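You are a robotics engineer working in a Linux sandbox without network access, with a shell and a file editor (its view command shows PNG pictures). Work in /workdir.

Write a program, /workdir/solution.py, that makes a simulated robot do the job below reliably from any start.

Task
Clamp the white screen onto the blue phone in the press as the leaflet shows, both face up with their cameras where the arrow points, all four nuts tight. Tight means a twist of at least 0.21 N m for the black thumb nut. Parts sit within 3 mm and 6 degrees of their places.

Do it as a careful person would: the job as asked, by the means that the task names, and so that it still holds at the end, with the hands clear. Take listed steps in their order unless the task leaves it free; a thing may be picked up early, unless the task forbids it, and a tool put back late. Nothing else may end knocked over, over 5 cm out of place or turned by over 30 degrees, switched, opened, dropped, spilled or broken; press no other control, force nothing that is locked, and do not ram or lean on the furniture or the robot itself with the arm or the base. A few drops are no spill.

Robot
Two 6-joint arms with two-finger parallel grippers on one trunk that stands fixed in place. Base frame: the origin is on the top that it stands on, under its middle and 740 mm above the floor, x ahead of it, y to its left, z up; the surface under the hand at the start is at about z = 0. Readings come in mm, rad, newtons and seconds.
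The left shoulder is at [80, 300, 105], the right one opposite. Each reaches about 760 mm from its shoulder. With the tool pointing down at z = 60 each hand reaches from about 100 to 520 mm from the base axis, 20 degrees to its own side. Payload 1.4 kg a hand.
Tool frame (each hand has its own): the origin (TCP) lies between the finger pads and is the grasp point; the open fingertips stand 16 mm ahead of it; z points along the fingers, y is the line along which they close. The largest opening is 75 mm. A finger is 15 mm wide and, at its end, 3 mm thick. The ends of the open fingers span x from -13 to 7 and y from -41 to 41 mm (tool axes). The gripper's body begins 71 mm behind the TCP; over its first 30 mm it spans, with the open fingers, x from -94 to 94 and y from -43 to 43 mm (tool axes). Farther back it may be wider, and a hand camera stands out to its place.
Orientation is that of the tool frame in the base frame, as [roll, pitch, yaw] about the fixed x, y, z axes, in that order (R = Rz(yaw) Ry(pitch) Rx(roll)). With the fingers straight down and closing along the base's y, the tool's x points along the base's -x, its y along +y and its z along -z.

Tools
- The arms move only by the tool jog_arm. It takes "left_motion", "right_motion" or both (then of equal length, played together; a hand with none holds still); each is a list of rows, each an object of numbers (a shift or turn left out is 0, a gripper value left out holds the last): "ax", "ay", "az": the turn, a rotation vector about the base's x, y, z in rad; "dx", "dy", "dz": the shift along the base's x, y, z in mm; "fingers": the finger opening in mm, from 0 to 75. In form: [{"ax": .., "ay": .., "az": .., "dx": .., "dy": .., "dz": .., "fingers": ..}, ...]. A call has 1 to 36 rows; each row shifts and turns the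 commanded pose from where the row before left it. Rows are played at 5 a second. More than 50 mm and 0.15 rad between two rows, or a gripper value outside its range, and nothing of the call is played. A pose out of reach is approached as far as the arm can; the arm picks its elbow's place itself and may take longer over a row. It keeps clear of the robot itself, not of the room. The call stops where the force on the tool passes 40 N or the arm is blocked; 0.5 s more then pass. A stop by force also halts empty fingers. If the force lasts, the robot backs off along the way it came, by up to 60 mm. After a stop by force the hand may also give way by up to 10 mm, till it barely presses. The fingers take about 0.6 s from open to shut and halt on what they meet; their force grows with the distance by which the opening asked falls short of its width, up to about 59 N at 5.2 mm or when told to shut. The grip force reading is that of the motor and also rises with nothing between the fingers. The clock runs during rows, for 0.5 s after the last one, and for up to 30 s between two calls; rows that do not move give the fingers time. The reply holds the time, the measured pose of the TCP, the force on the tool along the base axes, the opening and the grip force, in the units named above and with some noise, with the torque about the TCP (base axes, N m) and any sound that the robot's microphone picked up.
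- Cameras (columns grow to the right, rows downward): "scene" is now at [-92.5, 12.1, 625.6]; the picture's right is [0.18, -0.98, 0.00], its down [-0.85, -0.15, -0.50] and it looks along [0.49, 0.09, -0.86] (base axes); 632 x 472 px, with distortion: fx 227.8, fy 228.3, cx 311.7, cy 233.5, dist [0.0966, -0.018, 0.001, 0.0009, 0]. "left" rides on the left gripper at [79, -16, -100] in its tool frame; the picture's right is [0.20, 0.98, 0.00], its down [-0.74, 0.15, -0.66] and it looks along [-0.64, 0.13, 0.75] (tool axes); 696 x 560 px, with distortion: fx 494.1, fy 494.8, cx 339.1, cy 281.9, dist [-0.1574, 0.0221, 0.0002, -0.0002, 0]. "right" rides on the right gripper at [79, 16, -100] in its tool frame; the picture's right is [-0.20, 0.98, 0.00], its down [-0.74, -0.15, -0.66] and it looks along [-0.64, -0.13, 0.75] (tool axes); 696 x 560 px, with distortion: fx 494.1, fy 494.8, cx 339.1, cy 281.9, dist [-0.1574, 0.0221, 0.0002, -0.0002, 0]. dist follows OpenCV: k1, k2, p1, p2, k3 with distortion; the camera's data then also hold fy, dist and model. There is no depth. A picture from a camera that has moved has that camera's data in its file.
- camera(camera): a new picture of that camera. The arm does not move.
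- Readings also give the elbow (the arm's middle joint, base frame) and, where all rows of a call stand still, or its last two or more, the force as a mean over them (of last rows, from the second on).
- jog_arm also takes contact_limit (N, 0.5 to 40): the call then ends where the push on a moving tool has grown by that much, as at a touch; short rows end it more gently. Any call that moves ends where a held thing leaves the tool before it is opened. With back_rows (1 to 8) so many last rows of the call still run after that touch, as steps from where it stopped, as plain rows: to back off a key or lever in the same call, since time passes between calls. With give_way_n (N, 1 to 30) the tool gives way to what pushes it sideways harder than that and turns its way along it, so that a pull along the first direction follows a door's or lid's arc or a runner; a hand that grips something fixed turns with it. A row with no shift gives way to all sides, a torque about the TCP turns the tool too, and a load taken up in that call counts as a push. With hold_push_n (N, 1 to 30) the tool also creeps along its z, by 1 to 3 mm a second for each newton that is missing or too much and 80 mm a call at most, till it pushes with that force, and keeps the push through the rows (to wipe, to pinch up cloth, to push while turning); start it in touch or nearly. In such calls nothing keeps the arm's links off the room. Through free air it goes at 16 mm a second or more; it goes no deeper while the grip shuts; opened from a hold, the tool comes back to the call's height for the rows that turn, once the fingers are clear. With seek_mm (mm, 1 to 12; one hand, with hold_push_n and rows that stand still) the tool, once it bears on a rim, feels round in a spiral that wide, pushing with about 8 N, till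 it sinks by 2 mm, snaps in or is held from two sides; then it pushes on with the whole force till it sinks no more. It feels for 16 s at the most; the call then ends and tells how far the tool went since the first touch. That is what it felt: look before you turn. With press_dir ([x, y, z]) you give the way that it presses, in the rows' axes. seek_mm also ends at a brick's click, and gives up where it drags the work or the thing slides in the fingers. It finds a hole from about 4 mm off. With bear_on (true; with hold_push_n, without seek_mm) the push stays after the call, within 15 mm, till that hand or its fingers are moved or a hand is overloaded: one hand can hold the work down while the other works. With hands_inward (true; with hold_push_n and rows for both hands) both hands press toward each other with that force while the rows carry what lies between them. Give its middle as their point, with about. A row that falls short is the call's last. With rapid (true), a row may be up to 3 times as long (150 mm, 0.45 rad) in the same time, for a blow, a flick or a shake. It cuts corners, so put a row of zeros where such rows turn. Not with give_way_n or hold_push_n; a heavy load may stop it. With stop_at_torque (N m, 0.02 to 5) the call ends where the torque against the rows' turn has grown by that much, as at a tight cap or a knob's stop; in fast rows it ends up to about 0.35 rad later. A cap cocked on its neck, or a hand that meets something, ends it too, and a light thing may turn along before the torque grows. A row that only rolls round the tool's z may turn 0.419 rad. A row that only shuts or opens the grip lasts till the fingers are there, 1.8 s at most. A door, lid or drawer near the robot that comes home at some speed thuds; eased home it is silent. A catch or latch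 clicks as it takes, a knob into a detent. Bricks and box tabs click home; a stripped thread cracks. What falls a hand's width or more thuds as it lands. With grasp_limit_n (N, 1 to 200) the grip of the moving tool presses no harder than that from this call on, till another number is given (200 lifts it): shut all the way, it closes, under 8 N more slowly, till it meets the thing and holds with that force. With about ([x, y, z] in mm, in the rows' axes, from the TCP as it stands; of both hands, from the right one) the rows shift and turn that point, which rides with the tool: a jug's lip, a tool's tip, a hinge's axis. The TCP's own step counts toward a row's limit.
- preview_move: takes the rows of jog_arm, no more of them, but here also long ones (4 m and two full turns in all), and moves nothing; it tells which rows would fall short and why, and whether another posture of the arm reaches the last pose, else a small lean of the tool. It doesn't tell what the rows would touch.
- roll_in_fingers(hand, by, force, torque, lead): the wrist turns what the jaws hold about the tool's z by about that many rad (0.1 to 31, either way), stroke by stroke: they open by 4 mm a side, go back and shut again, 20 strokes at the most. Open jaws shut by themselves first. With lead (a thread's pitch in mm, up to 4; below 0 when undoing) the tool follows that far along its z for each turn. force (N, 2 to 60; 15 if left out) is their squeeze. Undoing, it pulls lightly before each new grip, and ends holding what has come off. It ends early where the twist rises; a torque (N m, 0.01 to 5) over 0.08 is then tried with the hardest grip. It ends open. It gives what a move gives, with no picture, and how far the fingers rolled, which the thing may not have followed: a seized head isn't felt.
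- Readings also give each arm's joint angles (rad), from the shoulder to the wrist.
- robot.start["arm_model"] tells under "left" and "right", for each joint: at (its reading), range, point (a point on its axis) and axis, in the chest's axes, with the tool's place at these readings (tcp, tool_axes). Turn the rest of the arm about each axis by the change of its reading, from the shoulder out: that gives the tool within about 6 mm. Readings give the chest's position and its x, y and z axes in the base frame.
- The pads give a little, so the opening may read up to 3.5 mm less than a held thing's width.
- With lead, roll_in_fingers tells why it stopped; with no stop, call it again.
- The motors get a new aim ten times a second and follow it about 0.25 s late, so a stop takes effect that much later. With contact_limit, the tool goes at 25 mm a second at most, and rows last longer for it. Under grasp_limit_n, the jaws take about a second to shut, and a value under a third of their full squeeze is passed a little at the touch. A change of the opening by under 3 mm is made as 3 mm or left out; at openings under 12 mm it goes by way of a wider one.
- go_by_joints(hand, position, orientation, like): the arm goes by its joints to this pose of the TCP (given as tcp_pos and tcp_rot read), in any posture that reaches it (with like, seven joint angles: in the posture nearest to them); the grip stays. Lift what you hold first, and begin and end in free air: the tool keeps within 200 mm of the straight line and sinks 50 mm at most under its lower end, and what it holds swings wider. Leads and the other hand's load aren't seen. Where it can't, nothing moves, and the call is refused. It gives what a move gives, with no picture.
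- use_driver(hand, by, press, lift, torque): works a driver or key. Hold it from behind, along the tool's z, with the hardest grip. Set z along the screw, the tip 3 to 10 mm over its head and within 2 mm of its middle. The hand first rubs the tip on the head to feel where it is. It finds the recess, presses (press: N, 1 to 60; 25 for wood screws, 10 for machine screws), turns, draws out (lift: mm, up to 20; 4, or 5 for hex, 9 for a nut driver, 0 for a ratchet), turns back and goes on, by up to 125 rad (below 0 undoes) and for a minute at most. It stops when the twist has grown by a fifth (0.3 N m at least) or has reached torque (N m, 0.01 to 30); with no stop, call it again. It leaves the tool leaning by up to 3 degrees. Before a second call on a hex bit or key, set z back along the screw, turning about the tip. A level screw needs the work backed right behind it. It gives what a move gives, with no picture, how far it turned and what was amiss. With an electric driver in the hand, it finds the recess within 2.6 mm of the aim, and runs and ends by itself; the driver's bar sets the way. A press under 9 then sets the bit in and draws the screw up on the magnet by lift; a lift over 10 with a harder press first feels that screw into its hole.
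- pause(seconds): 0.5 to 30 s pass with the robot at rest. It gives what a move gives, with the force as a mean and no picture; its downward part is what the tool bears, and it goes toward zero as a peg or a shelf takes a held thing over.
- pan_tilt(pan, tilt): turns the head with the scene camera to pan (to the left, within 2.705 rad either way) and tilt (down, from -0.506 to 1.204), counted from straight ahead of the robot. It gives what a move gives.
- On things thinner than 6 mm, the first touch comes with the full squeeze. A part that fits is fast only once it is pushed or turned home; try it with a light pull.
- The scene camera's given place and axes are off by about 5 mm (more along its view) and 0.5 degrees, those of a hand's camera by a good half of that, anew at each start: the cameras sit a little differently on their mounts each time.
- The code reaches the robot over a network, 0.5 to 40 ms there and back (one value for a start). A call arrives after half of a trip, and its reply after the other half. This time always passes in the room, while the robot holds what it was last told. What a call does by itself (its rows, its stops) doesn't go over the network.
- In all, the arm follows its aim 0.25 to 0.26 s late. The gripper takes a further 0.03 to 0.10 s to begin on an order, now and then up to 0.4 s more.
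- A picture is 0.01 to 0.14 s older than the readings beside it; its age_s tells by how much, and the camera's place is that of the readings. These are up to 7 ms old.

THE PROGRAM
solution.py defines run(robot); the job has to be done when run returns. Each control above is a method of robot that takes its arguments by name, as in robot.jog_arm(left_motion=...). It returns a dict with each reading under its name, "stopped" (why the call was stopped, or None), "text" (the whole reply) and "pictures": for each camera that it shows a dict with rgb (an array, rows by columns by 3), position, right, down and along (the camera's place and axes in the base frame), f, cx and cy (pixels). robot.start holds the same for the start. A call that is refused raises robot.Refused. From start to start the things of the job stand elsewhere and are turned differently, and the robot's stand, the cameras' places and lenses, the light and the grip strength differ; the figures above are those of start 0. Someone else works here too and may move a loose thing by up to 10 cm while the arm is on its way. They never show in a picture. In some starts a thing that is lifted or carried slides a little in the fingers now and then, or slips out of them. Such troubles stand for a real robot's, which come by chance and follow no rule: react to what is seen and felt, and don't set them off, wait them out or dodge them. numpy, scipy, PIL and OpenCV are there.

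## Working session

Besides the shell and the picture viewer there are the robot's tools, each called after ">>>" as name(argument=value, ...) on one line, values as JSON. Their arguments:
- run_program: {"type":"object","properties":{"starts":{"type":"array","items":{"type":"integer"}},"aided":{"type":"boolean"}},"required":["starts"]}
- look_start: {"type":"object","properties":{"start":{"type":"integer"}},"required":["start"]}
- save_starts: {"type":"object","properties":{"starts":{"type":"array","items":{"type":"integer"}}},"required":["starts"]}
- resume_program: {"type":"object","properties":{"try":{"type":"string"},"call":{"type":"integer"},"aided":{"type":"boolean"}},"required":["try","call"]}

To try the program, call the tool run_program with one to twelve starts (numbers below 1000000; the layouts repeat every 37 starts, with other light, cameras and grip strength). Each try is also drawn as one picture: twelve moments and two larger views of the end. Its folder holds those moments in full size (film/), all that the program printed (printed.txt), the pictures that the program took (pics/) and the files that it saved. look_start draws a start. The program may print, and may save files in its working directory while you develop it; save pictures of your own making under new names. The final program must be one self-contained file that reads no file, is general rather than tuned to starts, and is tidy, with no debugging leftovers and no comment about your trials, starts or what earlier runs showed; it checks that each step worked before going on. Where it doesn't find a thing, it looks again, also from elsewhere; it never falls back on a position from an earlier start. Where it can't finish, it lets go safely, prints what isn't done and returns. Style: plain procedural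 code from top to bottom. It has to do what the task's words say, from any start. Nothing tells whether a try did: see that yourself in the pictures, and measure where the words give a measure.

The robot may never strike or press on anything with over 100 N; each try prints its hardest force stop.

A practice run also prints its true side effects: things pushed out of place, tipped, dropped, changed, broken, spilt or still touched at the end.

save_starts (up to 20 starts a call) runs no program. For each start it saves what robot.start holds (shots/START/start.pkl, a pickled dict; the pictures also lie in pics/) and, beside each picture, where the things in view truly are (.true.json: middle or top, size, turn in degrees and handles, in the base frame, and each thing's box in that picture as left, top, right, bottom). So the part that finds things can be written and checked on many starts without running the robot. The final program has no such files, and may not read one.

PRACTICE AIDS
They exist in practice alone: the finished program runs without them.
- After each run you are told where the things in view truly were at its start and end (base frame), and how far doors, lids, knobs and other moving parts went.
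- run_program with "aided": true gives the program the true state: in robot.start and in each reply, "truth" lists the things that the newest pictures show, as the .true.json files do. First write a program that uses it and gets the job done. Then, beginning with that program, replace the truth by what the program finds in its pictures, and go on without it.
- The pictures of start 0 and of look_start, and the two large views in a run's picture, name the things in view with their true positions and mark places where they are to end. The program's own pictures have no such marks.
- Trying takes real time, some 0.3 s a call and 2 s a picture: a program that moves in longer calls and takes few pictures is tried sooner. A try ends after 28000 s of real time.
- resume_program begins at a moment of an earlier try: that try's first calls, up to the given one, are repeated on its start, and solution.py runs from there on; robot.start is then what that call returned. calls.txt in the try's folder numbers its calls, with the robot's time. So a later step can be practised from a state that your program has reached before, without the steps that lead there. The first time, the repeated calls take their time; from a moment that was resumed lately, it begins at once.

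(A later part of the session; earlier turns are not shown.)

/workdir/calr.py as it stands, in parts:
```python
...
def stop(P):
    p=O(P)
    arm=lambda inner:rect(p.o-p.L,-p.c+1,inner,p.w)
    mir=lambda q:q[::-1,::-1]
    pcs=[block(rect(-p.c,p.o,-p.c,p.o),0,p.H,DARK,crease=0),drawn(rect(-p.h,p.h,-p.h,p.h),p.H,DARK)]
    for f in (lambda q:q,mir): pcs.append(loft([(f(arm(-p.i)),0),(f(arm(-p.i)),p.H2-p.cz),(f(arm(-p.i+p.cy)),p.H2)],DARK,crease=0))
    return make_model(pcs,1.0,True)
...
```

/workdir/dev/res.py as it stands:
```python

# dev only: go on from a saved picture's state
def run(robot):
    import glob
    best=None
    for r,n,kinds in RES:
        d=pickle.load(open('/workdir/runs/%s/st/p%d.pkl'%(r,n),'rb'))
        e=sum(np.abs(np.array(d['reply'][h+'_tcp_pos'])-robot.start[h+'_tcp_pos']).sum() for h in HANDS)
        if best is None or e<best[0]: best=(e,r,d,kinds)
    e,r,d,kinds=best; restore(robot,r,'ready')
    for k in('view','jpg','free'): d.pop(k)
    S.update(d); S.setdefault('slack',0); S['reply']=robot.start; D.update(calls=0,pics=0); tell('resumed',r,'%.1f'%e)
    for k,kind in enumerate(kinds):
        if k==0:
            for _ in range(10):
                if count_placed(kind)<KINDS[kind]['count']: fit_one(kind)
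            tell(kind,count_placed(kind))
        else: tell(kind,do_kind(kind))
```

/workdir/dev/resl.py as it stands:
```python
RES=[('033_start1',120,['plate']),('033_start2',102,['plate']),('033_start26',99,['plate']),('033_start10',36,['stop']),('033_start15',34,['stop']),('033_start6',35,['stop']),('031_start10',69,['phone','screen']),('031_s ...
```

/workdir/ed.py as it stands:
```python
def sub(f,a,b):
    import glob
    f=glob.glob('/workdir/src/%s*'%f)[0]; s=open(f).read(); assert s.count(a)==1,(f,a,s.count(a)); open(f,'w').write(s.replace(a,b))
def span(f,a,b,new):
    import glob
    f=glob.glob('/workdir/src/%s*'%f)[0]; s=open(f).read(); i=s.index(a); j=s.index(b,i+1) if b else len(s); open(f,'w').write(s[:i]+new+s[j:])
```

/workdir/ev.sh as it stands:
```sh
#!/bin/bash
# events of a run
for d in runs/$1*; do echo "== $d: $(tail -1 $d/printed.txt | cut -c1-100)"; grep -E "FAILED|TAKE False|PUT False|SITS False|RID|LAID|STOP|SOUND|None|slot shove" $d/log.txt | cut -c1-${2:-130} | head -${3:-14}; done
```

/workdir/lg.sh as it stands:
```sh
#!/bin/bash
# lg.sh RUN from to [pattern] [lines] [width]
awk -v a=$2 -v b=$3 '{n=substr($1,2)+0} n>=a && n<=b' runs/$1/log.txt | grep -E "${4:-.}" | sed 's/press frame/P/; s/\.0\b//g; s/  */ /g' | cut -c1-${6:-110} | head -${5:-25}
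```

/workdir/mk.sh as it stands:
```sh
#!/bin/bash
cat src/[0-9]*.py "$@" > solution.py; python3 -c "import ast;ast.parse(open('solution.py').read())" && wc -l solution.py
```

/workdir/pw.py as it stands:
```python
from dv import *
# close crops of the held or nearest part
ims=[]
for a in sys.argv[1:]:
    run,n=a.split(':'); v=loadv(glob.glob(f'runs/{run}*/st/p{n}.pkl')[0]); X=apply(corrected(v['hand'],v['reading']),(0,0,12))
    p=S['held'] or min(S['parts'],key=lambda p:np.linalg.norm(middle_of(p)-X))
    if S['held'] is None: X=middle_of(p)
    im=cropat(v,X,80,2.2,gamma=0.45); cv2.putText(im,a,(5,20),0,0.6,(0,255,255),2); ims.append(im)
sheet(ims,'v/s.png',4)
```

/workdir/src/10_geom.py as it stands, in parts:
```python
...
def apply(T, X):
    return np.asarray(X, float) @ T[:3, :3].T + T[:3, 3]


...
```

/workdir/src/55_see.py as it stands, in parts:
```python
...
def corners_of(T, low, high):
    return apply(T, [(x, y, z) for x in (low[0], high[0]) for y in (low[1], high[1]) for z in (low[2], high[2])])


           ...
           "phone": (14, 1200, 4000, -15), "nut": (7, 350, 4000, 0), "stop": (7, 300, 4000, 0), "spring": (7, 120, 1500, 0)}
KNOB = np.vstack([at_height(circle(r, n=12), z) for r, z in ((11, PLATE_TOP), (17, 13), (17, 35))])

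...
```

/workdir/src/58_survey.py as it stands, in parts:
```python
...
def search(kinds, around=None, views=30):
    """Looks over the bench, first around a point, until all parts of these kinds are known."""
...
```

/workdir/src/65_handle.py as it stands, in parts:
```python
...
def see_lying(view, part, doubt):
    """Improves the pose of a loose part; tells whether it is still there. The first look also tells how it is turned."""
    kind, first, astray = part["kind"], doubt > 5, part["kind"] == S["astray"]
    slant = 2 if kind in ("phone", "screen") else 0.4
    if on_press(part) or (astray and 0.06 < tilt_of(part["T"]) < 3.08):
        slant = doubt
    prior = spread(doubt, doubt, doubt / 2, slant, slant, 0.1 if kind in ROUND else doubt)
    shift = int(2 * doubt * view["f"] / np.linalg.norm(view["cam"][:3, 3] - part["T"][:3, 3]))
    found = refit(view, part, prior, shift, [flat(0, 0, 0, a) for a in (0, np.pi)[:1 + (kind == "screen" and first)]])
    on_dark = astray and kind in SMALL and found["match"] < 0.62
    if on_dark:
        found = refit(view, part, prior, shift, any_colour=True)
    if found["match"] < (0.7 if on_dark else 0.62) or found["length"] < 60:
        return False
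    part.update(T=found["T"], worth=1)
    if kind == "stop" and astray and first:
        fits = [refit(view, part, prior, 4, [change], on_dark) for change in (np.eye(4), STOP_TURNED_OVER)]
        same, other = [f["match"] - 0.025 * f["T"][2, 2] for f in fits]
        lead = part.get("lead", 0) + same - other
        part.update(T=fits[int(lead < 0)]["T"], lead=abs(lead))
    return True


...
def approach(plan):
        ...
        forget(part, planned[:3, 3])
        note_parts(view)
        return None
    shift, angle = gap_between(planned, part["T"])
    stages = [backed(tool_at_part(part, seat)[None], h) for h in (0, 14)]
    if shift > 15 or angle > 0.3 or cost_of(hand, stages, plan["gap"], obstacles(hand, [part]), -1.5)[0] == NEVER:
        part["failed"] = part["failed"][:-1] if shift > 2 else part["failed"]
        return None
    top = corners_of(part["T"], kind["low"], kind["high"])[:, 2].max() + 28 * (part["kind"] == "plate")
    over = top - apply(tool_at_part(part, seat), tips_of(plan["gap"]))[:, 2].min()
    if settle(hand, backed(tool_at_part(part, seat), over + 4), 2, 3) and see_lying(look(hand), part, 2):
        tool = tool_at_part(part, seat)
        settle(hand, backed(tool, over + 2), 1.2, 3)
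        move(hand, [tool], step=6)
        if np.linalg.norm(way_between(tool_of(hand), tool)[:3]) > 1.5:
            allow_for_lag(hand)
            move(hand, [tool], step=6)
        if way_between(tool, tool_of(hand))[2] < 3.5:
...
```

>>> resume_program(try="033_start15", call=82)

```text
start 15: the program ran to its end; ended at 287 s after 107 calls; force stops 0; side effects: none; picture: runs/036_start15/film.png
truly, at the start (base frame, mm): corner stop middle [285.0, 265.0, 7.0], turned -110.0 degrees; corner stop middle [310.0, 335.0, 7.0], turned -11.0 degrees; corner stop middle [168.0, 248.0, 7.0], turned 57.0 degrees; corner stop middle [97.0, 153.0, 7.0], turned -57.0 degrees; blue phone body middle [438.0, 142.0, 15.0], turned -100.0 degrees; white screen middle [422.0, -9.0, 10.0], turned -86.0 degrees; yellow foam pad middle [325.0, 150.0, 5.0], turned -74.0 degrees; red press plate middle [424.0, -375.0, 17.0], turned -80.0 degrees; rubber spring middle [167.0, -187.0, 6.0], turned -138.0 degrees; rubber spring middle [220.0, 49.0, 6.0], turned 7.0 degrees; rubber spring middle [175.0, -130.0, 6.0], turned 6.0 degrees; rubber spring middle [471.0, -204.0, 6.0], turned 99.0 degrees; black thumb nut middle [257.0, -334.0, 7.0], turned -36.0 degrees; black thumb nut middle [218.0, -266.0, 7.0], turned -68.0 degrees; black thumb nut middle [239.0, -103.0, 7.0], turned -108.0 degrees; black thumb nut middle [194.0, -512.0, 7.0], turned 68.0 degrees
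truly, at the end (base frame, mm): corner stop middle [356.0, -142.0, 22.0], turned -90.0 degrees; corner stop middle [294.0, -142.0, 22.0], turned 180.0 degrees; corner stop middle [294.0, -14.0, 22.0], turned 90.0 degrees; corner stop middle [355.0, -13.0, 22.0], turned 0.0 degrees; blue phone body middle [438.0, 142.0, 15.0], turned -100.0 degrees; white screen middle [422.0, -9.0, 10.0], turned -86.0 degrees; yellow foam pad middle [325.0, 150.0, 5.0], turned -74.0 degrees; red press plate middle [424.0, -375.0, 17.0], turned -80.0 degrees; rubber spring middle [167.0, -187.0, 6.0], turned -138.0 degrees; rubber spring middle [220.0, 49.0, 6.0], turned 7.0 degrees; rubber spring middle [175.0, -130.0, 6.0], turned 6.0 degrees; rubber spring middle [471.0, -204.0, 6.0], turned 99.0 degrees; black thumb nut middle [257.0, -334.0, 7.0], turned -36.0 degrees; black thumb nut middle [218.0, -266.0, 7.0], turned -68.0 degrees; black thumb nut middle [239.0, -103.0, 7.0], turned -108.0 degrees; black thumb nut middle [194.0, -512.0, 7.0], turned 68.0 degrees
resumed 033_start15 0.5
stop 4
```

>>> resume_program(try="031_start10", call=217)

```text
start 10: the program ran to its end; ended at 418 s after 73 calls; force stops 0; side effects: none; picture: runs/037_start10/film.png
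truly, at the start (base frame, mm): corner stop middle [111.0, 152.0, 7.0], turned -100.0 degrees; corner stop middle [253.0, -148.0, 7.0], turned -42.0 degrees; corner stop middle [227.0, 210.0, 7.0], turned -4.0 degrees; corner stop middle [161.0, -176.0, 7.0], turned -115.0 degrees; blue phone body middle [284.0, 114.0, 15.0], turned -38.0 degrees; white screen middle [424.0, 2.0, 12.0], turned -50.0 degrees; yellow foam pad middle [133.0, 48.0, 5.0], turned -108.0 degrees; red press plate middle [681.0, -264.0, 17.0], turned 83.0 degrees; rubber spring middle [474.0, -466.0, 6.0], turned 92.0 degrees; rubber spring middle [508.0, -183.0, 6.0], turned 11.0 degrees; black thumb nut middle [339.0, -380.0, 7.0], turned 83.0 degrees; black thumb nut middle [221.0, -325.0, 7.0], turned 164.0 degrees; black thumb nut middle [471.0, -311.0, 7.0], turned 13.0 degrees; black thumb nut middle [356.0, -234.0, 7.0], turned -147.0 degrees; leaflet middle [546.0, 118.0, 133.0], turned -46.0 degrees
truly, at the end (base frame, mm): corner stop middle [379.0, -175.0, 22.0], turned -133.0 degrees; corner stop middle [288.0, -84.0, 22.0], turned 135.0 degrees; corner stop middle [332.0, -41.0, 22.0], turned 45.0 degrees; corner stop middle [423.0, -132.0, 22.0], turned -45.0 degrees; blue phone body middle [354.0, -108.0, 19.0], turned -45.0 degrees; white screen middle [356.0, -107.0, 24.0], turned -45.0 degrees; yellow foam pad middle [133.0, 48.0, 5.0], turned -108.0 degrees; red press plate middle [681.0, -264.0, 17.0], turned 83.0 degrees; rubber spring middle [607.0, -493.0, 6.0], turned -17.0 degrees; rubber spring middle [508.0, -183.0, 6.0], turned 11.0 degrees; black thumb nut middle [339.0, -380.0, 7.0], turned 83.0 degrees; black thumb nut middle [221.0, -325.0, 7.0],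 turned 164.0 degrees; black thumb nut middle [471.0, -311.0, 7.0], turned 13.0 degrees; black thumb nut middle [356.0, -234.0, 7.0], turned -147.0 degrees; leaflet middle [546.0, 118.0, 133.0], turned -46.0 degrees
resumed 031_start10 0.6
phone 1
screen True
```

```bash
cd /workdir; ./lg.sh 034_start1 0 40 'PLAN|refit plate|FAILED|spot.*plate|STOP' 26 150; ./ev.sh 036 100 8;  ./ev.sh 037 100 8
```

```text
[2 p1] spot plate0.83@370,-174 spring1.00@236,10
[2 p1] PLAN plate None
[4 p2] spot plate0.72@391,-160 spring1.00@224,-201 spring1.00@260,-295 spring0.99@248,-374
[4 p2] PLAN plate right slot 0 cost 6.3 seat [0, 0, 4.97, 0.85, 0] gap 45 at (392 -160.3 34.7 y91.1 t48.1)
[6 p3] refit plate 0.87 1797 d [ 1.2 -0. 1.4 0.1 -0.1 0.2]
[7 p3] STOP jog_arm None ['right hand out of reach, approached as far as the arm can: row 1 (row 1: joint 4 at its end (1 is at the shoulder); short b
[8 p3] STOP jog_arm None ['right hand out of reach, approached as far as the arm can: row 1 (row 1: joint 4 at its end (1 is at the shoulder); short b
[8 p3] APPROACH FAILED
[8 p3] PLAN plate right slot 0 cost 9.2 seat [0, 0, 4.97, 0.85, 0] gap 45 at (393 -159.1 35.7 y91.2 t48.2)
[10 p4] refit plate 0.88 1773 d [ 1.2 0.7 -0.9 -0. 0.2 0.1]
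[11 p4] STOP jog_arm None ['right hand out of reach, approached as far as the arm can: row 1 (row 1: joint 4 at its end (1 is at the shoulder); short 
[12 p4] STOP jog_arm None ['right hand out of reach, approached as far as the arm can: row 1 (row 1: joint 4 at its end (1 is at the shoulder); short 
[12 p4] APPROACH FAILED
[12 p4] PLAN plate right slot 0 cost 11.8 seat [0, 0, 4.97, 0.85, 0] gap 45 at (391.9 -157.8 35.6 y91.5 t48.1)
[14 p5] refit plate 0.86 1733 d [-0.2 -0. -0.1 0.1 -0.1 -0. ]
[15 p5] STOP jog_arm None ['right hand out of reach, approached as far as the arm can: row 1 (row 1: joint 4 at its end (1 is at the shoulder); short 
[16 p5] STOP jog_arm None ['right hand out of reach, approached as far as the arm can: row 1 (row 1: joint 4 at its end (1 is at the shoulder); short 
[16 p5] APPROACH FAILED
[16 p5] PLAN plate right slot 0 cost 14.8 seat [0, 0, 4.97, 0.85, 0] gap 45 at (391.8 -158 35.5 y91.4 t48.2)
[18 p6] refit plate 0.87 1736 d [ 0.1 -0.1 0. -0.1 0. 0. ]
[19 p6] STOP jog_arm None ['right hand out of reach, approached as far as the arm can: row 1 (row 1: joint 4 at its end (1 is at the shoulder); short 
[20 p6] STOP jog_arm None ['right hand out of reach, approached as far as the arm can: row 1 (row 1: joint 4 at its end (1 is at the shoulder); short 
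[20 p6] APPROACH FAILED
[20 p6] PLAN plate right slot 0 cost 17.8 seat [0, 0, 4.97, 0.85, 0] gap 45 at (391.9 -157.8 35.5 y91.4 t48.1)
[22 p7] refit plate 0.87 1735 d [-0.1 0.1 -0. -0. 0. 0. ]
[23 p7] STOP jog_arm None ['right hand out of reach, approached as far as the arm can: row 1 (row 1: joint 4 at its end (1 is at the shoulder); short 
== runs/036_start15: stop 4
[58 p16]   STOP jog_arm None ["right hand out of reach, approached as far as the arm can: row 1 (row
[59 p16] APPROACH FAILED
[59 p16] TAKE False gap 45.1 grip 0.0
[90 p24]   STOP jog_arm None ["right hand out of reach, approached as far as the arm can: row 3 (row
[91 p24]   STOP jog_arm None ["right hand out of reach, approached as far as the arm can: row 1 (row
== runs/037_start10: screen True
[2 p1] PLAN phone None
[4 p2] PLAN phone None
[38 p11] APPROACH FAILED
[38 p11] TAKE False gap 75.0 grip 0.2
```

```bash
cd /workdir; cat > e1.py <<'E'
from ed import *
sub('65','''    top = corners_of(part["T"], kind["low"], kind["high"])[:, 2].max() + 28 * (part["kind"] == "plate")
    over = top - apply''','''    handle = apply(part["T"], KNOB) if part["kind"] == "plate" else corners_of(part["T"], kind["low"], kind["high"])
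    over = handle[:, 2].max() - apply''')
sub('55','''(17, 13), (17, 35))''','''(17, 13), (17, 34))''')
E
python e1.py; ./mk.sh dev/dbg.py dev/resl.py dev/res.py; ./lg.sh 036_start15 50 60 'PLAN|STOP|refit stop' 8 260;
```

```text
2327 solution.py
[52 p15] refit stop 1.00 368 d [ 0.3 5.8 0.7 0. 0.1 -0.6]
[52 p15] refit stop 1.00 368 d [ 0. 0.1 -0. 0. 0. 0. ]
[52 p15] refit stop 0.80 250 d [ 0. -0.1 14. -127.4 -127.1 -0. ]
[55 p16] refit stop 0.99 417 d [-2.2 -1.7 0.5 0.1 0.2 0.4]
[58 p16] STOP jog_arm None ["right hand out of reach, approached as far as the arm can: row 1 (row 1: the arm would meet the robot's body; short by 3 mm and 0 rad)"]
[59 p16] PLAN stop right slot 0 cost 5.3 seat [-2, -6.5, 3.14, 0, 0] gap 45 at (395.2 6.3 5.2 y-177.9 t14.6)
```

>>> resume_program(try="033_start1", call=391)

```text
start 1: the program ran to its end; ended at 707 s after 30 calls; force stops 0; side effects: none; picture: runs/038_start1/film.png
truly, at the start (base frame, mm): corner stop middle [93.0, 3.0, 7.0], turned -15.0 degrees; corner stop middle [239.0, -117.0, 7.0], turned -85.0 degrees; corner stop middle [437.0, -138.0, 7.0], turned -38.0 degrees; corner stop middle [226.0, -51.0, 7.0], turned 140.0 degrees; blue phone body middle [384.0, 151.0, 9.0], turned -95.0 degrees; white screen middle [433.0, -20.0, 12.0], turned -84.0 degrees; yellow foam pad middle [219.0, 289.0, 5.0], turned -74.0 degrees; red press plate middle [433.0, -344.0, 17.0], turned 89.0 degrees; rubber spring middle [237.0, 13.0, 6.0], turned -166.0 degrees; rubber spring middle [261.0, -293.0, 6.0], turned 116.0 degrees; rubber spring middle [249.0, -372.0, 6.0], turned 37.0 degrees; rubber spring middle [224.0, -199.0, 6.0], turned 67.0 degrees; black thumb nut middle [83.0, -104.0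, 7.0], turned 26.0 degrees; black thumb nut middle [328.0, -312.0, 7.0], turned 35.0 degrees; black thumb nut middle [326.0, -445.0, 7.0], turned -35.0 degrees; leaflet middle [608.0, -45.0, 133.0], turned -87.0 degrees
truly, at the end (base frame, mm): corner stop middle [294.0, -142.0, 22.0], turned -180.0 degrees; corner stop middle [294.0, -13.0, 22.0], turned 90.0 degrees; red press plate middle [326.0, -78.0, 51.0], turned 90.0 degrees; rubber spring middle [237.0, 13.0, 6.0], turned -166.0 degrees; rubber spring middle [261.0, -293.0, 6.0], turned 116.0 degrees; rubber spring middle [249.0, -372.0, 6.0], turned 37.0 degrees; rubber spring middle [224.0, -199.0, 6.0], turned 67.0 degrees; black thumb nut middle [192.0, -387.0, 7.0], turned 123.0 degrees; black thumb nut middle [83.0, -104.0, 7.0], turned 26.0 degrees; black thumb nut middle [328.0, -312.0, 7.0], turned 35.0 degrees; black thumb nut middle [326.0, -445.0, 7.0], turned -35.0 degrees; leaflet middle [608.0, -45.0, 133.0], turned -87.0 degrees
resumed 033_start1 1.0
plate 1
```

>>> resume_program(try="033_start6", call=94)

```text
start 6: the program ran to its end; ended at 367 s after 107 calls; force stops 0; side effects: none; picture: runs/039_start6/film.png
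truly, at the start (base frame, mm): corner stop middle [452.0, 32.0, 7.0], turned -167.0 degrees; corner stop middle [250.0, 381.0, 7.0], turned 86.0 degrees; corner stop middle [166.0, 123.0, 7.0], turned -24.0 degrees; corner stop middle [151.0, -13.0, 7.0], turned -6.0 degrees; blue phone body middle [357.0, 289.0, 4.0], turned -115.0 degrees; white screen middle [450.0, 133.0, 12.0], turned -90.0 degrees; yellow foam pad middle [515.0, 452.0, 5.0], turned 166.0 degrees; red press plate middle [483.0, -242.0, 17.0], turned -5.0 degrees; rubber spring middle [118.0, -117.0, 6.0], turned 113.0 degrees; rubber spring middle [247.0, -34.0, 6.0], turned -48.0 degrees; rubber spring middle [443.0, -50.0, 6.0], turned -131.0 degrees; rubber spring middle [246.0, -282.0, 6.0], turned 120.0 degrees; black thumb nut middle [341.0, -137.0, 7.0], turned -129.0 degrees; black thumb nut middle [234.0, 183.0, 7.0], turned -87.0 degrees; black thumb nut middle [267.0, -213.0, 7.0], turned -176.0 degrees; black thumb nut middle [214.0, -341.0, 7.0], turned -136.0 degrees
truly, at the end (base frame, mm): corner stop middle [452.0, 32.0, 7.0], turned -167.0 degrees; corner stop middle [250.0, 381.0, 7.0], turned 86.0 degrees; corner stop middle [294.0, 137.0, 22.0], turned 90.0 degrees; corner stop middle [355.0, 136.0, 22.0], turned 0.0 degrees; blue phone body middle [357.0, 289.0, 4.0], turned -115.0 degrees; white screen middle [450.0, 133.0, 12.0], turned -90.0 degrees; yellow foam pad middle [515.0, 452.0, 5.0], turned 166.0 degrees; red press plate middle [483.0, -242.0, 17.0], turned -5.0 degrees; rubber spring middle [118.0, -117.0, 6.0], turned 113.0 degrees; rubber spring middle [247.0, -34.0, 6.0], turned -48.0 degrees; rubber spring middle [443.0, -50.0, 6.0], turned -131.0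 degrees; rubber spring middle [246.0, -282.0, 6.0], turned 120.0 degrees; black thumb nut middle [341.0, -137.0, 7.0], turned -129.0 degrees; black thumb nut middle [235.0, 182.0, 7.0], turned -87.0 degrees; black thumb nut middle [267.0, -213.0, 7.0], turned -176.0 degrees; black thumb nut middle [214.0, -341.0, 7.0], turned -136.0 degrees
resumed 033_start6 0.5
stop 2
```

>>> resume_program(try="031_start12", call=125)

```text
start 12: the program ran to its end; ended at 309 s after 83 calls; force stops 0; side effects: none; picture: runs/040_start12/film.png
truly, at the start (base frame, mm): corner stop middle [225.0, 86.0, 7.0], turned 166.0 degrees; corner stop middle [149.0, -108.0, 7.0], turned -16.0 degrees; corner stop middle [86.0, 132.0, 7.0], turned -1.0 degrees; corner stop middle [175.0, -25.0, 7.0], turned 52.0 degrees; blue phone body middle [413.0, 136.0, 14.0], turned -109.0 degrees; white screen middle [428.0, -14.0, 11.0], turned -90.0 degrees; yellow foam pad middle [353.0, 306.0, 5.0], turned -1.0 degrees; red press plate middle [437.0, -311.0, 17.0], turned -94.0 degrees; rubber spring middle [251.0, -123.0, 6.0], turned -98.0 degrees; rubber spring middle [305.0, -255.0, 6.0], turned -114.0 degrees; rubber spring middle [468.0, -105.0, 6.0], turned -30.0 degrees; black thumb nut middle [283.0, -361.0, 7.0], turned 116.0 degrees; black thumb nut middle [411.0, -529.0, 7.0], turned -33.0 degrees; black thumb nut middle [214.0, -209.0, 7.0], turned 13.0 degrees; leaflet middle [619.0, -77.0, 133.0], turned -90.0 degrees
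truly, at the end (base frame, mm): corner stop middle [355.0, -141.0, 22.0], turned -90.0 degrees; corner stop middle [356.0, -14.0, 22.0], turned 0.0 degrees; corner stop middle [295.0, -14.0, 22.0], turned 90.0 degrees; corner stop middle [295.0, -142.0, 22.0], turned -180.0 degrees; blue phone body middle [413.0, 136.0, 14.0], turned -109.0 degrees; white screen middle [428.0, -14.0, 11.0], turned -90.0 degrees; yellow foam pad middle [353.0, 306.0, 5.0], turned -1.0 degrees; red press plate middle [437.0, -311.0, 17.0], turned -94.0 degrees; rubber spring middle [251.0, -123.0, 6.0], turned -98.0 degrees; rubber spring middle [305.0, -255.0, 6.0], turned -114.0 degrees; rubber spring middle [468.0, -105.0, 6.0], turned -30.0 degrees; rubber spring middle [263.0, -444.0, 6.0], turned 58.0 degrees; black thumb nut middle [283.0, -361.0, 7.0], turned 116.0 degrees; black thumb nut middle [214.0, -209.0, 7.0], turned 13.0 degrees; black thumb nut middle [310.0, -554.0, 7.0], turned 41.0 degrees; leaflet middle [619.0, -77.0, 133.0], turned -90.0 degrees
resumed 031_start12 0.7
stop 4
```

```bash
cd /workdir; ./lg.sh 039_start6 0 110 'PLAN|FAILED|LAID|SITS|STOP|TAKE' 40 140 | sed 's/seat/s/; s/cost/c/'; ./ev.sh 040 100 10
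```

```text
[0 p0] PLAN stop left slot tool_across c 6 s [-2, -6.5, 0, -0.5, 0] gap 41 at (195.8 103.3 7 y-22.5 t90.2)
[2 p1] APPROACH FAILED
[2 p1] TAKE False gap 41.1 grip 0.1
[2 p1] PLAN stop right slot tool_across c 4.3 s [-6.5, -2, -1.57, 0.7, 0] gap 41 at (198.7 115.5 6 y171.8 t89.9)
[5 p2] APPROACH FAILED
[5 p2] TAKE False gap 41 grip 0.1
[5 p2] PLAN stop left slot tool_across c 6 s [-2, -6.5, 0, -0.5, 0] gap 41 at (196.2 102.7 7 y-19.5 t90.1)
[8 p3] APPROACH FAILED
[8 p3] TAKE False gap 41.1 grip 0
[8 p3] PLAN stop right slot tool_across c 4.3 s [-6.5, -2, -1.57, 0.7, 0] gap 41 at (198 115.3 6.2 y171.8 t89.9)
[11 p4] APPROACH FAILED
[11 p4] TAKE False gap 41 grip 0.1
[11 p4] PLAN stop left slot tool_across c 6.2 s [-2, -6.5, 0, -0.5, 0] gap 41 at (196.5 102.1 6.8 y-50.7 t90.6)
[22 p7] TAKE True gap 28.5 grip 27.7
[28 p7] LAID
[28 p7] PLAN stop left slot 3 c 1.5 s [-6.5, -2, -1.57, 0.13, 0] gap 45 at (217.3 92 0 y8.6 t0)
[30 p8] APPROACH FAILED
[30 p8] TAKE False gap 44.5 grip 0
[30 p8] PLAN stop right slot tool_across c 49.9 s [-2, -6.5, 3.14, 0.77, 0] gap 41 at (213.1 91.3 12.2 y100.2 t179.9)
[41 p11] TAKE True gap 28.2 grip 27.8
[47 p11] LAID
[47 p11] PLAN stop right slot tool_across c 6.2 s [-2, -6.5, 0, -0.39, 0] gap 41 at (173.8 86.5 8 y-99.3 t90)
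[57 p14] TAKE True gap 28.3 grip 25.9
[63 p14] LAID
[63 p14] PLAN stop left slot 2 c 1.7 s [-2, -6.5, 3.14, 0, 0] gap 45 at (204 119.6 0 y40.2 t0)
[73 p17] TAKE True gap 28.2 grip 26.4
[83 p20] SITS True stop
[83 p20] PLAN stop left slot 3 c 1.5 s [-6.5, -2, -1.57, 0.13, 0] gap 45 at (157.2 -9.7 0.1 y-6 t0.1)
[94 p23] TAKE True gap 28.3 grip 26.7
[107 p26] SITS True stop
== runs/040_start12: stop 4
[19 p4] LAID
[19 p4] RID None
[19 p4] TAKE False gap 40.7 grip 0.0
```

```bash
cd /workdir; ./lg.sh 039_start6 0 30 'refit stop|LAID' 30 80; python pw.py 039_start6:1 039_start6:2 039_start6:5 039_start6:7
```

```text
[2 p1] refit stop 0.98 246 d [ 0.8 -1.1 -1.3 -1.4 -0.2 0.9]
[2 p1] refit stop 0.98 246 d [-0. 0. -0. -0. 0. 0.]
[2 p1] refit stop 1.00 258 d [ 0.2 -0. 13.9 -127.3 -127. 0.1]
[5 p2] refit stop 0.79 348 d [ 0.6 -1.1 -0.8 0.2 0.2 0.1]
[5 p2] refit stop 0.79 348 d [-0. 0. -0. -0. -0. -0.]
[5 p2] refit stop 0.81 298 d [ 0.1 0.1 13.8 -126. -127.5 1.5]
[8 p3] refit stop 0.97 249 d [ 0.7 -0.1 -1.1 -1.5 -0.3 1.1]
[8 p3] refit stop 0.97 249 d [-0. -0. -0. -0. 0. 0.]
[8 p3] refit stop 0.99 255 d [ 0.2 0. 13.9 -127.3 -127. 0.2]
[11 p4] refit stop 0.74 337 d [-0.6 -0.5 -0.7 0.2 0.2 0.2]
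[11 p4] refit stop 0.74 337 d [-0. 0. -0. -0. -0. 0.]
[11 p4] refit stop 0.79 296 d [ 0.1 0. 13.9 -125.8 -127.2 1.1]
[14 p5] refit stop 0.98 244 d [ 0.5 0.5 -0.3 -1.4 -0.7 0.8]
[14 p5] refit stop 0.98 244 d [-0. -0. -0. -0. 0. 0.]
[14 p5] refit stop 1.00 249 d [ -0.1 -0. 13.9 -127. -127.3 0.2]
[16 p6] refit stop 0.96 264 d [-0.2 -0.8 0.1 -0.2 -0.1 0.4]
[22 p7] refit stop 0.88 178 d [-0.7 -0.1 0.4 -0.4 0.1 -0.6]
[28 p7] LAID
[30 p8] refit stop 0.97 200 d [-1.1 -2. 0. 0. -0. 0.4]
[30 p8] refit stop 0.89 366 d [-4.3 -0. -1.7 -0. -0.1 1.7]
[30 p8] refit stop 0.89 366 d [ 0. -0. -0.1 -0. -0. 0. ]
[30 p8] refit stop 1.00 346 d [ 0. -0.1 13.9 127.4 127.1 -0. ]
```

View /workdir/v/s.png

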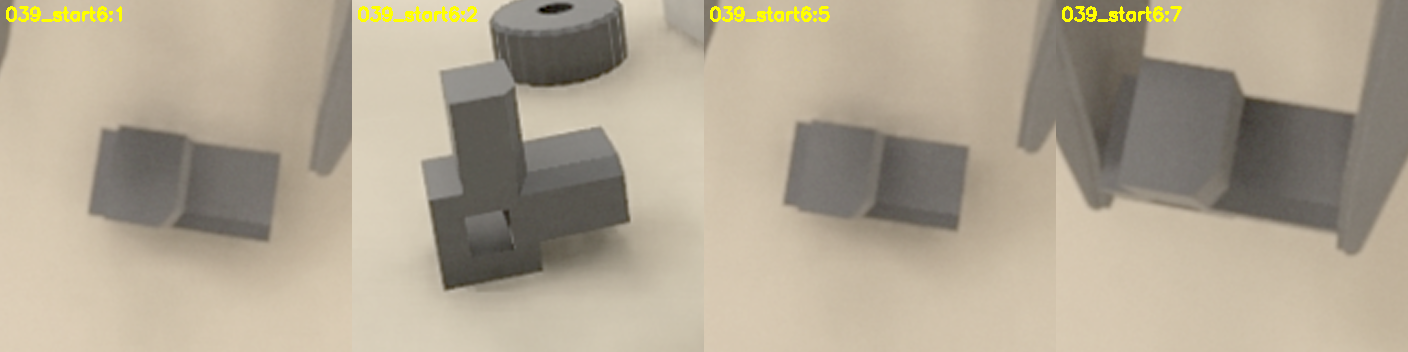

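```bash
cd /workdir; python3 - <<'E'
import glob,re
for d in sorted(glob.glob('runs/03*_start*')):
    L=open(d+'/log.txt').read().split('\n'); o=[]; tilt=None
    for i,l in enumerate(L):
        m=re.search(r'PLAN stop.* t([\d.]+)\)',l)
        if m: tilt=float(m[1])
        m=re.search(r'refit stop ([\d.]+) (\d+) d \[(.*)\]',l)
        if m and abs(float(m[3].split()[3]))>110 and 'refit stop' in L[i-1]:
            a=re.search(r'refit stop ([\d.]+) (\d+)',L[i-1]); (m0,l0),(m1,l1)=[(float(x[1]),float(x[2])) for x in (a,m)]
            if min(m0,m1)>0: o.append('t%d:%.2f,%d'%(tilt,m0-m1,l0*(2-1/m0)-l1*(2-1/m1)))
    if o: print(d[5:],' '.join(o[:12]))
E
```

```text
031_start10 t0:0.14,159 t0:0.10,134 t0:0.14,165 t0:0.14,165
031_start12 t90:-0.16,-124 t89:0.10,132 t0:0.10,131 t0:0.16,176 t0:0.16,169 t0:0.13,155
031_start6 t0:-0.09,-28 t179:0.12,38
031_start7 t0:0.18,190 t0:0.20,204 t0:0.13,150 t0:0.09,124 t0:0.14,169 t0:0.17,165
032_start29 t0:0.15,165
032_start31 t0:0.13,162
032_start52 t0:-0.02,39 t179:0.00,-26 t90:-0.15,-54 t89:0.03,22 t0:0.14,158 t0:0.14,152
033_start1 t0:0.17,176 t0:0.16,171 t4:-0.10,-34 t179:0.12,35 t90:0.09,13 t0:0.12,141 t0:0.10,117
033_start10 t0:0.15,173 t0:0.15,171 t0:0.12,152 t34:0.07,73 t34:0.04,56 t33:0.08,64
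033_start12 t0:-0.15,-31 t179:0.09,8 t90:0.14,159 t0:0.15,164
033_start15 t0:0.14,146 t90:0.11,140 t0:0.14,155 t0:0.14,157 t0:0.17,156
033_start2 t0:0.15,168 t0:0.19,193 t0:0.13,147 t0:0.15,136 t0:0.14,145
033_start26 t0:0.12,145 t0:0.15,170 t0:0.13,156 t0:0.15,163 t0:-0.05,-11 t179:0.03,11 t6:-0.10,-22 t172:0.09,44 t90:0.09,113 t0:0.11,132
033_start3 t1:0.18,188 t0:0.14,161 t0:0.14,157 t0:0.15,164
033_start6 t0:-0.08,-8 t179:0.10,26 t90:-0.04,10 t90:-0.15,-56 t90:-0.06,-1 t90:-0.13,-41 t90:-0.04,12 t90:-0.14,-54 t90:-0.05,1 t90:-0.14,-55 t90:-0.05,2 t90:-0.15,-64
036_start15 t0:0.14,152 t0:0.14,144 t0:0.20,180 t14:0.09,83 t0:0.20,188
039_start6 t90:-0.02,-17 t89:-0.02,27 t90:-0.02,-11 t89:-0.05,1 t90:-0.02,-9 t0:-0.11,-25 t179:0.15,63 t90:0.07,-1 t0:0.14,155 t0:0.13,157
```

```bash
cd /workdir; cat > e1.py <<'E'
from ed import *
sub('65','''        same, other = [f["match"] - 0.025 * f["T"][2, 2] for f in fits]
''','''        same, other = [f["length"] * (2 - 1 / max(f["match"], 0.1)) - 10 * f["T"][2, 2] for f in fits]
''')
E
python e1.py; sed -i 's/^SEED=0/SEED=5/' dev/drop.py; ./mk.sh dev/dbg.py dev/drop.py; cat src/70_screw.py
```

```text
2346 solution.py

# ---------------------------------------------------------------- screwing the nuts down
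# A stance is a hand, its grip on a nut, and the angles about the post at which its strokes begin and end.

PITCH = 1.25
SNUG = 52.0  # the height at which a nut is just clear of its spring
TOUCH, TIGHT = 0.17, 0.45  # N m as read: well over the 0.21 that is asked, as the reading includes the joints' friction


def round_nut(nut, grip, angles):
    return np.array([flat(*nut["T"][:3, 3], a) @ grip for a in angles])


def best_stance(nut):
    """The stance that gives long strokes with little lean, or None."""
    best, angles = dict(worth=-NEVER), np.arange(48) * np.pi / 24
    for hand in HANDS:
        boxes = obstacles(hand, [nut])
        for lean in (0, 0.1, 0.2, 0.3, 0.4, 0.52):
            grip = inv(nut["T"]) @ tool_on(nut, (0, 0, 0, lean, 0))
            tools = round_nut(nut, grip, angles)
            good = (cost_of(hand, [tools], 42, boxes) < NEVER) & (leeway(hand, joints_of(hand, tools)) > 0.08)
            good &= np.abs(joints_of(hand, tools)[:, 5]) < 1.85
            count, first = max((np.argmin(np.roll(good, -k)), k) for k in range(len(good)))
            end, span = angles[first], angles[max(count - 1, 0)]
            way_in = cost_of(hand, [backed(round_nut(nut, grip, [end + span / 2]), 92 - nut["T"][2, 3])], 44, boxes)[0]
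            worth = span - 3 * lean - 0.3 * S["parked"][hand]
            if span > 0.7 and way_in < NEVER and worth > best["worth"]:
                best = dict(worth=worth, hand=hand, nut=nut, grip=grip, lean=lean, begin=end + span, end=end, middle=end + span / 2)
    return best if "hand" in best else None


def see_nut(hand, nut):
    """Measures where a nut is on its post."""
    view = look(hand)
    learn_from_press(view)
    found = refit(view, nut, spread(0.7, 0.7, 4, 1, 1, 0.1), 14)
    if found["match"] > 0.6:
        nut["T"] = flat(*found["T"][:3, 3])


def come_to_nut(nut):
    """Brings open fingers round a nut on its post; gives the stance, or None."""
    stance = best_stance(nut)
    if stance is None:
        return None
    hand, grip, middle = stance["hand"], stance["grip"], [stance["middle"]]
    if not travel(hand, backed(round_nut(nut, grip, middle)[0], 92 - nut["T"][2, 3]), 44):
        return None
    settle(hand, backed(round_nut(nut, grip, middle)[0], 15), 1.5, 2)
    see_nut(hand, nut)
    return stance if settle(hand, round_nut(nut, grip, middle)[0], 1, 3) else None


def angle_of(stance):
    return stance["middle"] + wrap(yaw_of(tool_of(stance["hand"]) @ inv(stance["grip"])) - stance["middle"])


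def swing(stance, to, fingers, **options):
    """Sets the fingers, then turns the tool about the nut to an angle."""
    at = angle_of(stance)
    quick = stance["lean"] < 0.15 and abs(to - at) > 1
    angles = np.linspace(at, to, 2 + int(abs(to - at) / (0.4 if quick else 0.14)))[1:]
    return move(stance["hand"], round_nut(stance["nut"], stance["grip"], angles), fingers, wait=1, rapid=quick, **options)


def swing_open(stance, to):
    """Takes the twist off, opens the fingers and turns to an angle."""
    hand = stance["hand"]
    if twist_on(hand) > 0.2:
        move(hand, round_nut(stance["nut"], stance["grip"], [angle_of(stance)]))
    if swing(stance, to, 40):
        swing(stance, to, 40)
    allow_for_lag(hand)


def twist_on(hand):
    """The torque against the tool's roll, as it acts about the post."""
    along = tool_of(hand)[:3, 2]
    return S["reply"][hand + "_wrist_torque"] @ along / along[2]


def turn_nut(nut, most, until):
    """Turns a nut by so much at most, or until the twist is reached; notes the turn and the twist.

    Long ways are made in long strokes with a light grip; under load the steps are short.
    """
    stance, running = come_to_nut(nut), most > 5
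    step = 4 if running else 0.12 if nut.get("twist", 0) > TOUCH else 0.35
    nut.update(turned=0.0, twist=0.0)
    if stance is None:
        return
    hand = stance["hand"]
    for _ in range(60):
        if angle_of(stance) - stance["end"] < (0.6 if running else 0.15):
            swing_open(stance, stance["begin"])
        before = angle_of(stance)
        to = max(before - min(step, most - nut["turned"] + 0.05), stance["end"])
        stopped = swing(stance, to, 0, grasp_limit_n=20 if running else 200)
        if gap_of(hand) < 26:
            break
        turned = before - angle_of(stance)
        nut.update(turned=nut["turned"] + turned, twist=twist_on(hand), T=lifted(nut["T"], -PITCH * turned / (2 * np.pi)))
        if stopped or nut["twist"] > until or nut["turned"] > most - 0.1:
            break
        step = step if running else 0.12 if nut["twist"] > TOUCH else 0.35
    swing_open(stance, stance["middle"])
    if running:
        see_nut(hand, nut)
    rise(hand, 30)


def tighten_nuts():
    """Runs the nuts down, then goes round them crosswise until none gives any more; tells whether all are tight."""
    nuts = sorted((part for part in S["parts"] if part["kind"] == "nut"), key=lambda nut: (0, 2, 1, 3).index(nut["slot"]))
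    for nut in nuts:
        for _ in range(4):
            if nut["T"][2, 3] > SNUG + 2.5:
                turn_nut(nut, (nut["T"][2, 3] - SNUG) / PITCH * 2 * np.pi, TOUCH)
    until = TOUCH
    for _ in range(14):
        for nut in nuts:
            turn_nut(nut, 2, until)
        if all(nut["twist"] > TIGHT and nut["turned"] < 0.25 for nut in nuts):
            break
        if sum(nut["twist"] > TOUCH for nut in nuts) > 2:
            until = TIGHT
    return all(nut["twist"] > 0.35 and nut["T"][2, 3] < SNUG + 2.5 for nut in nuts)
```

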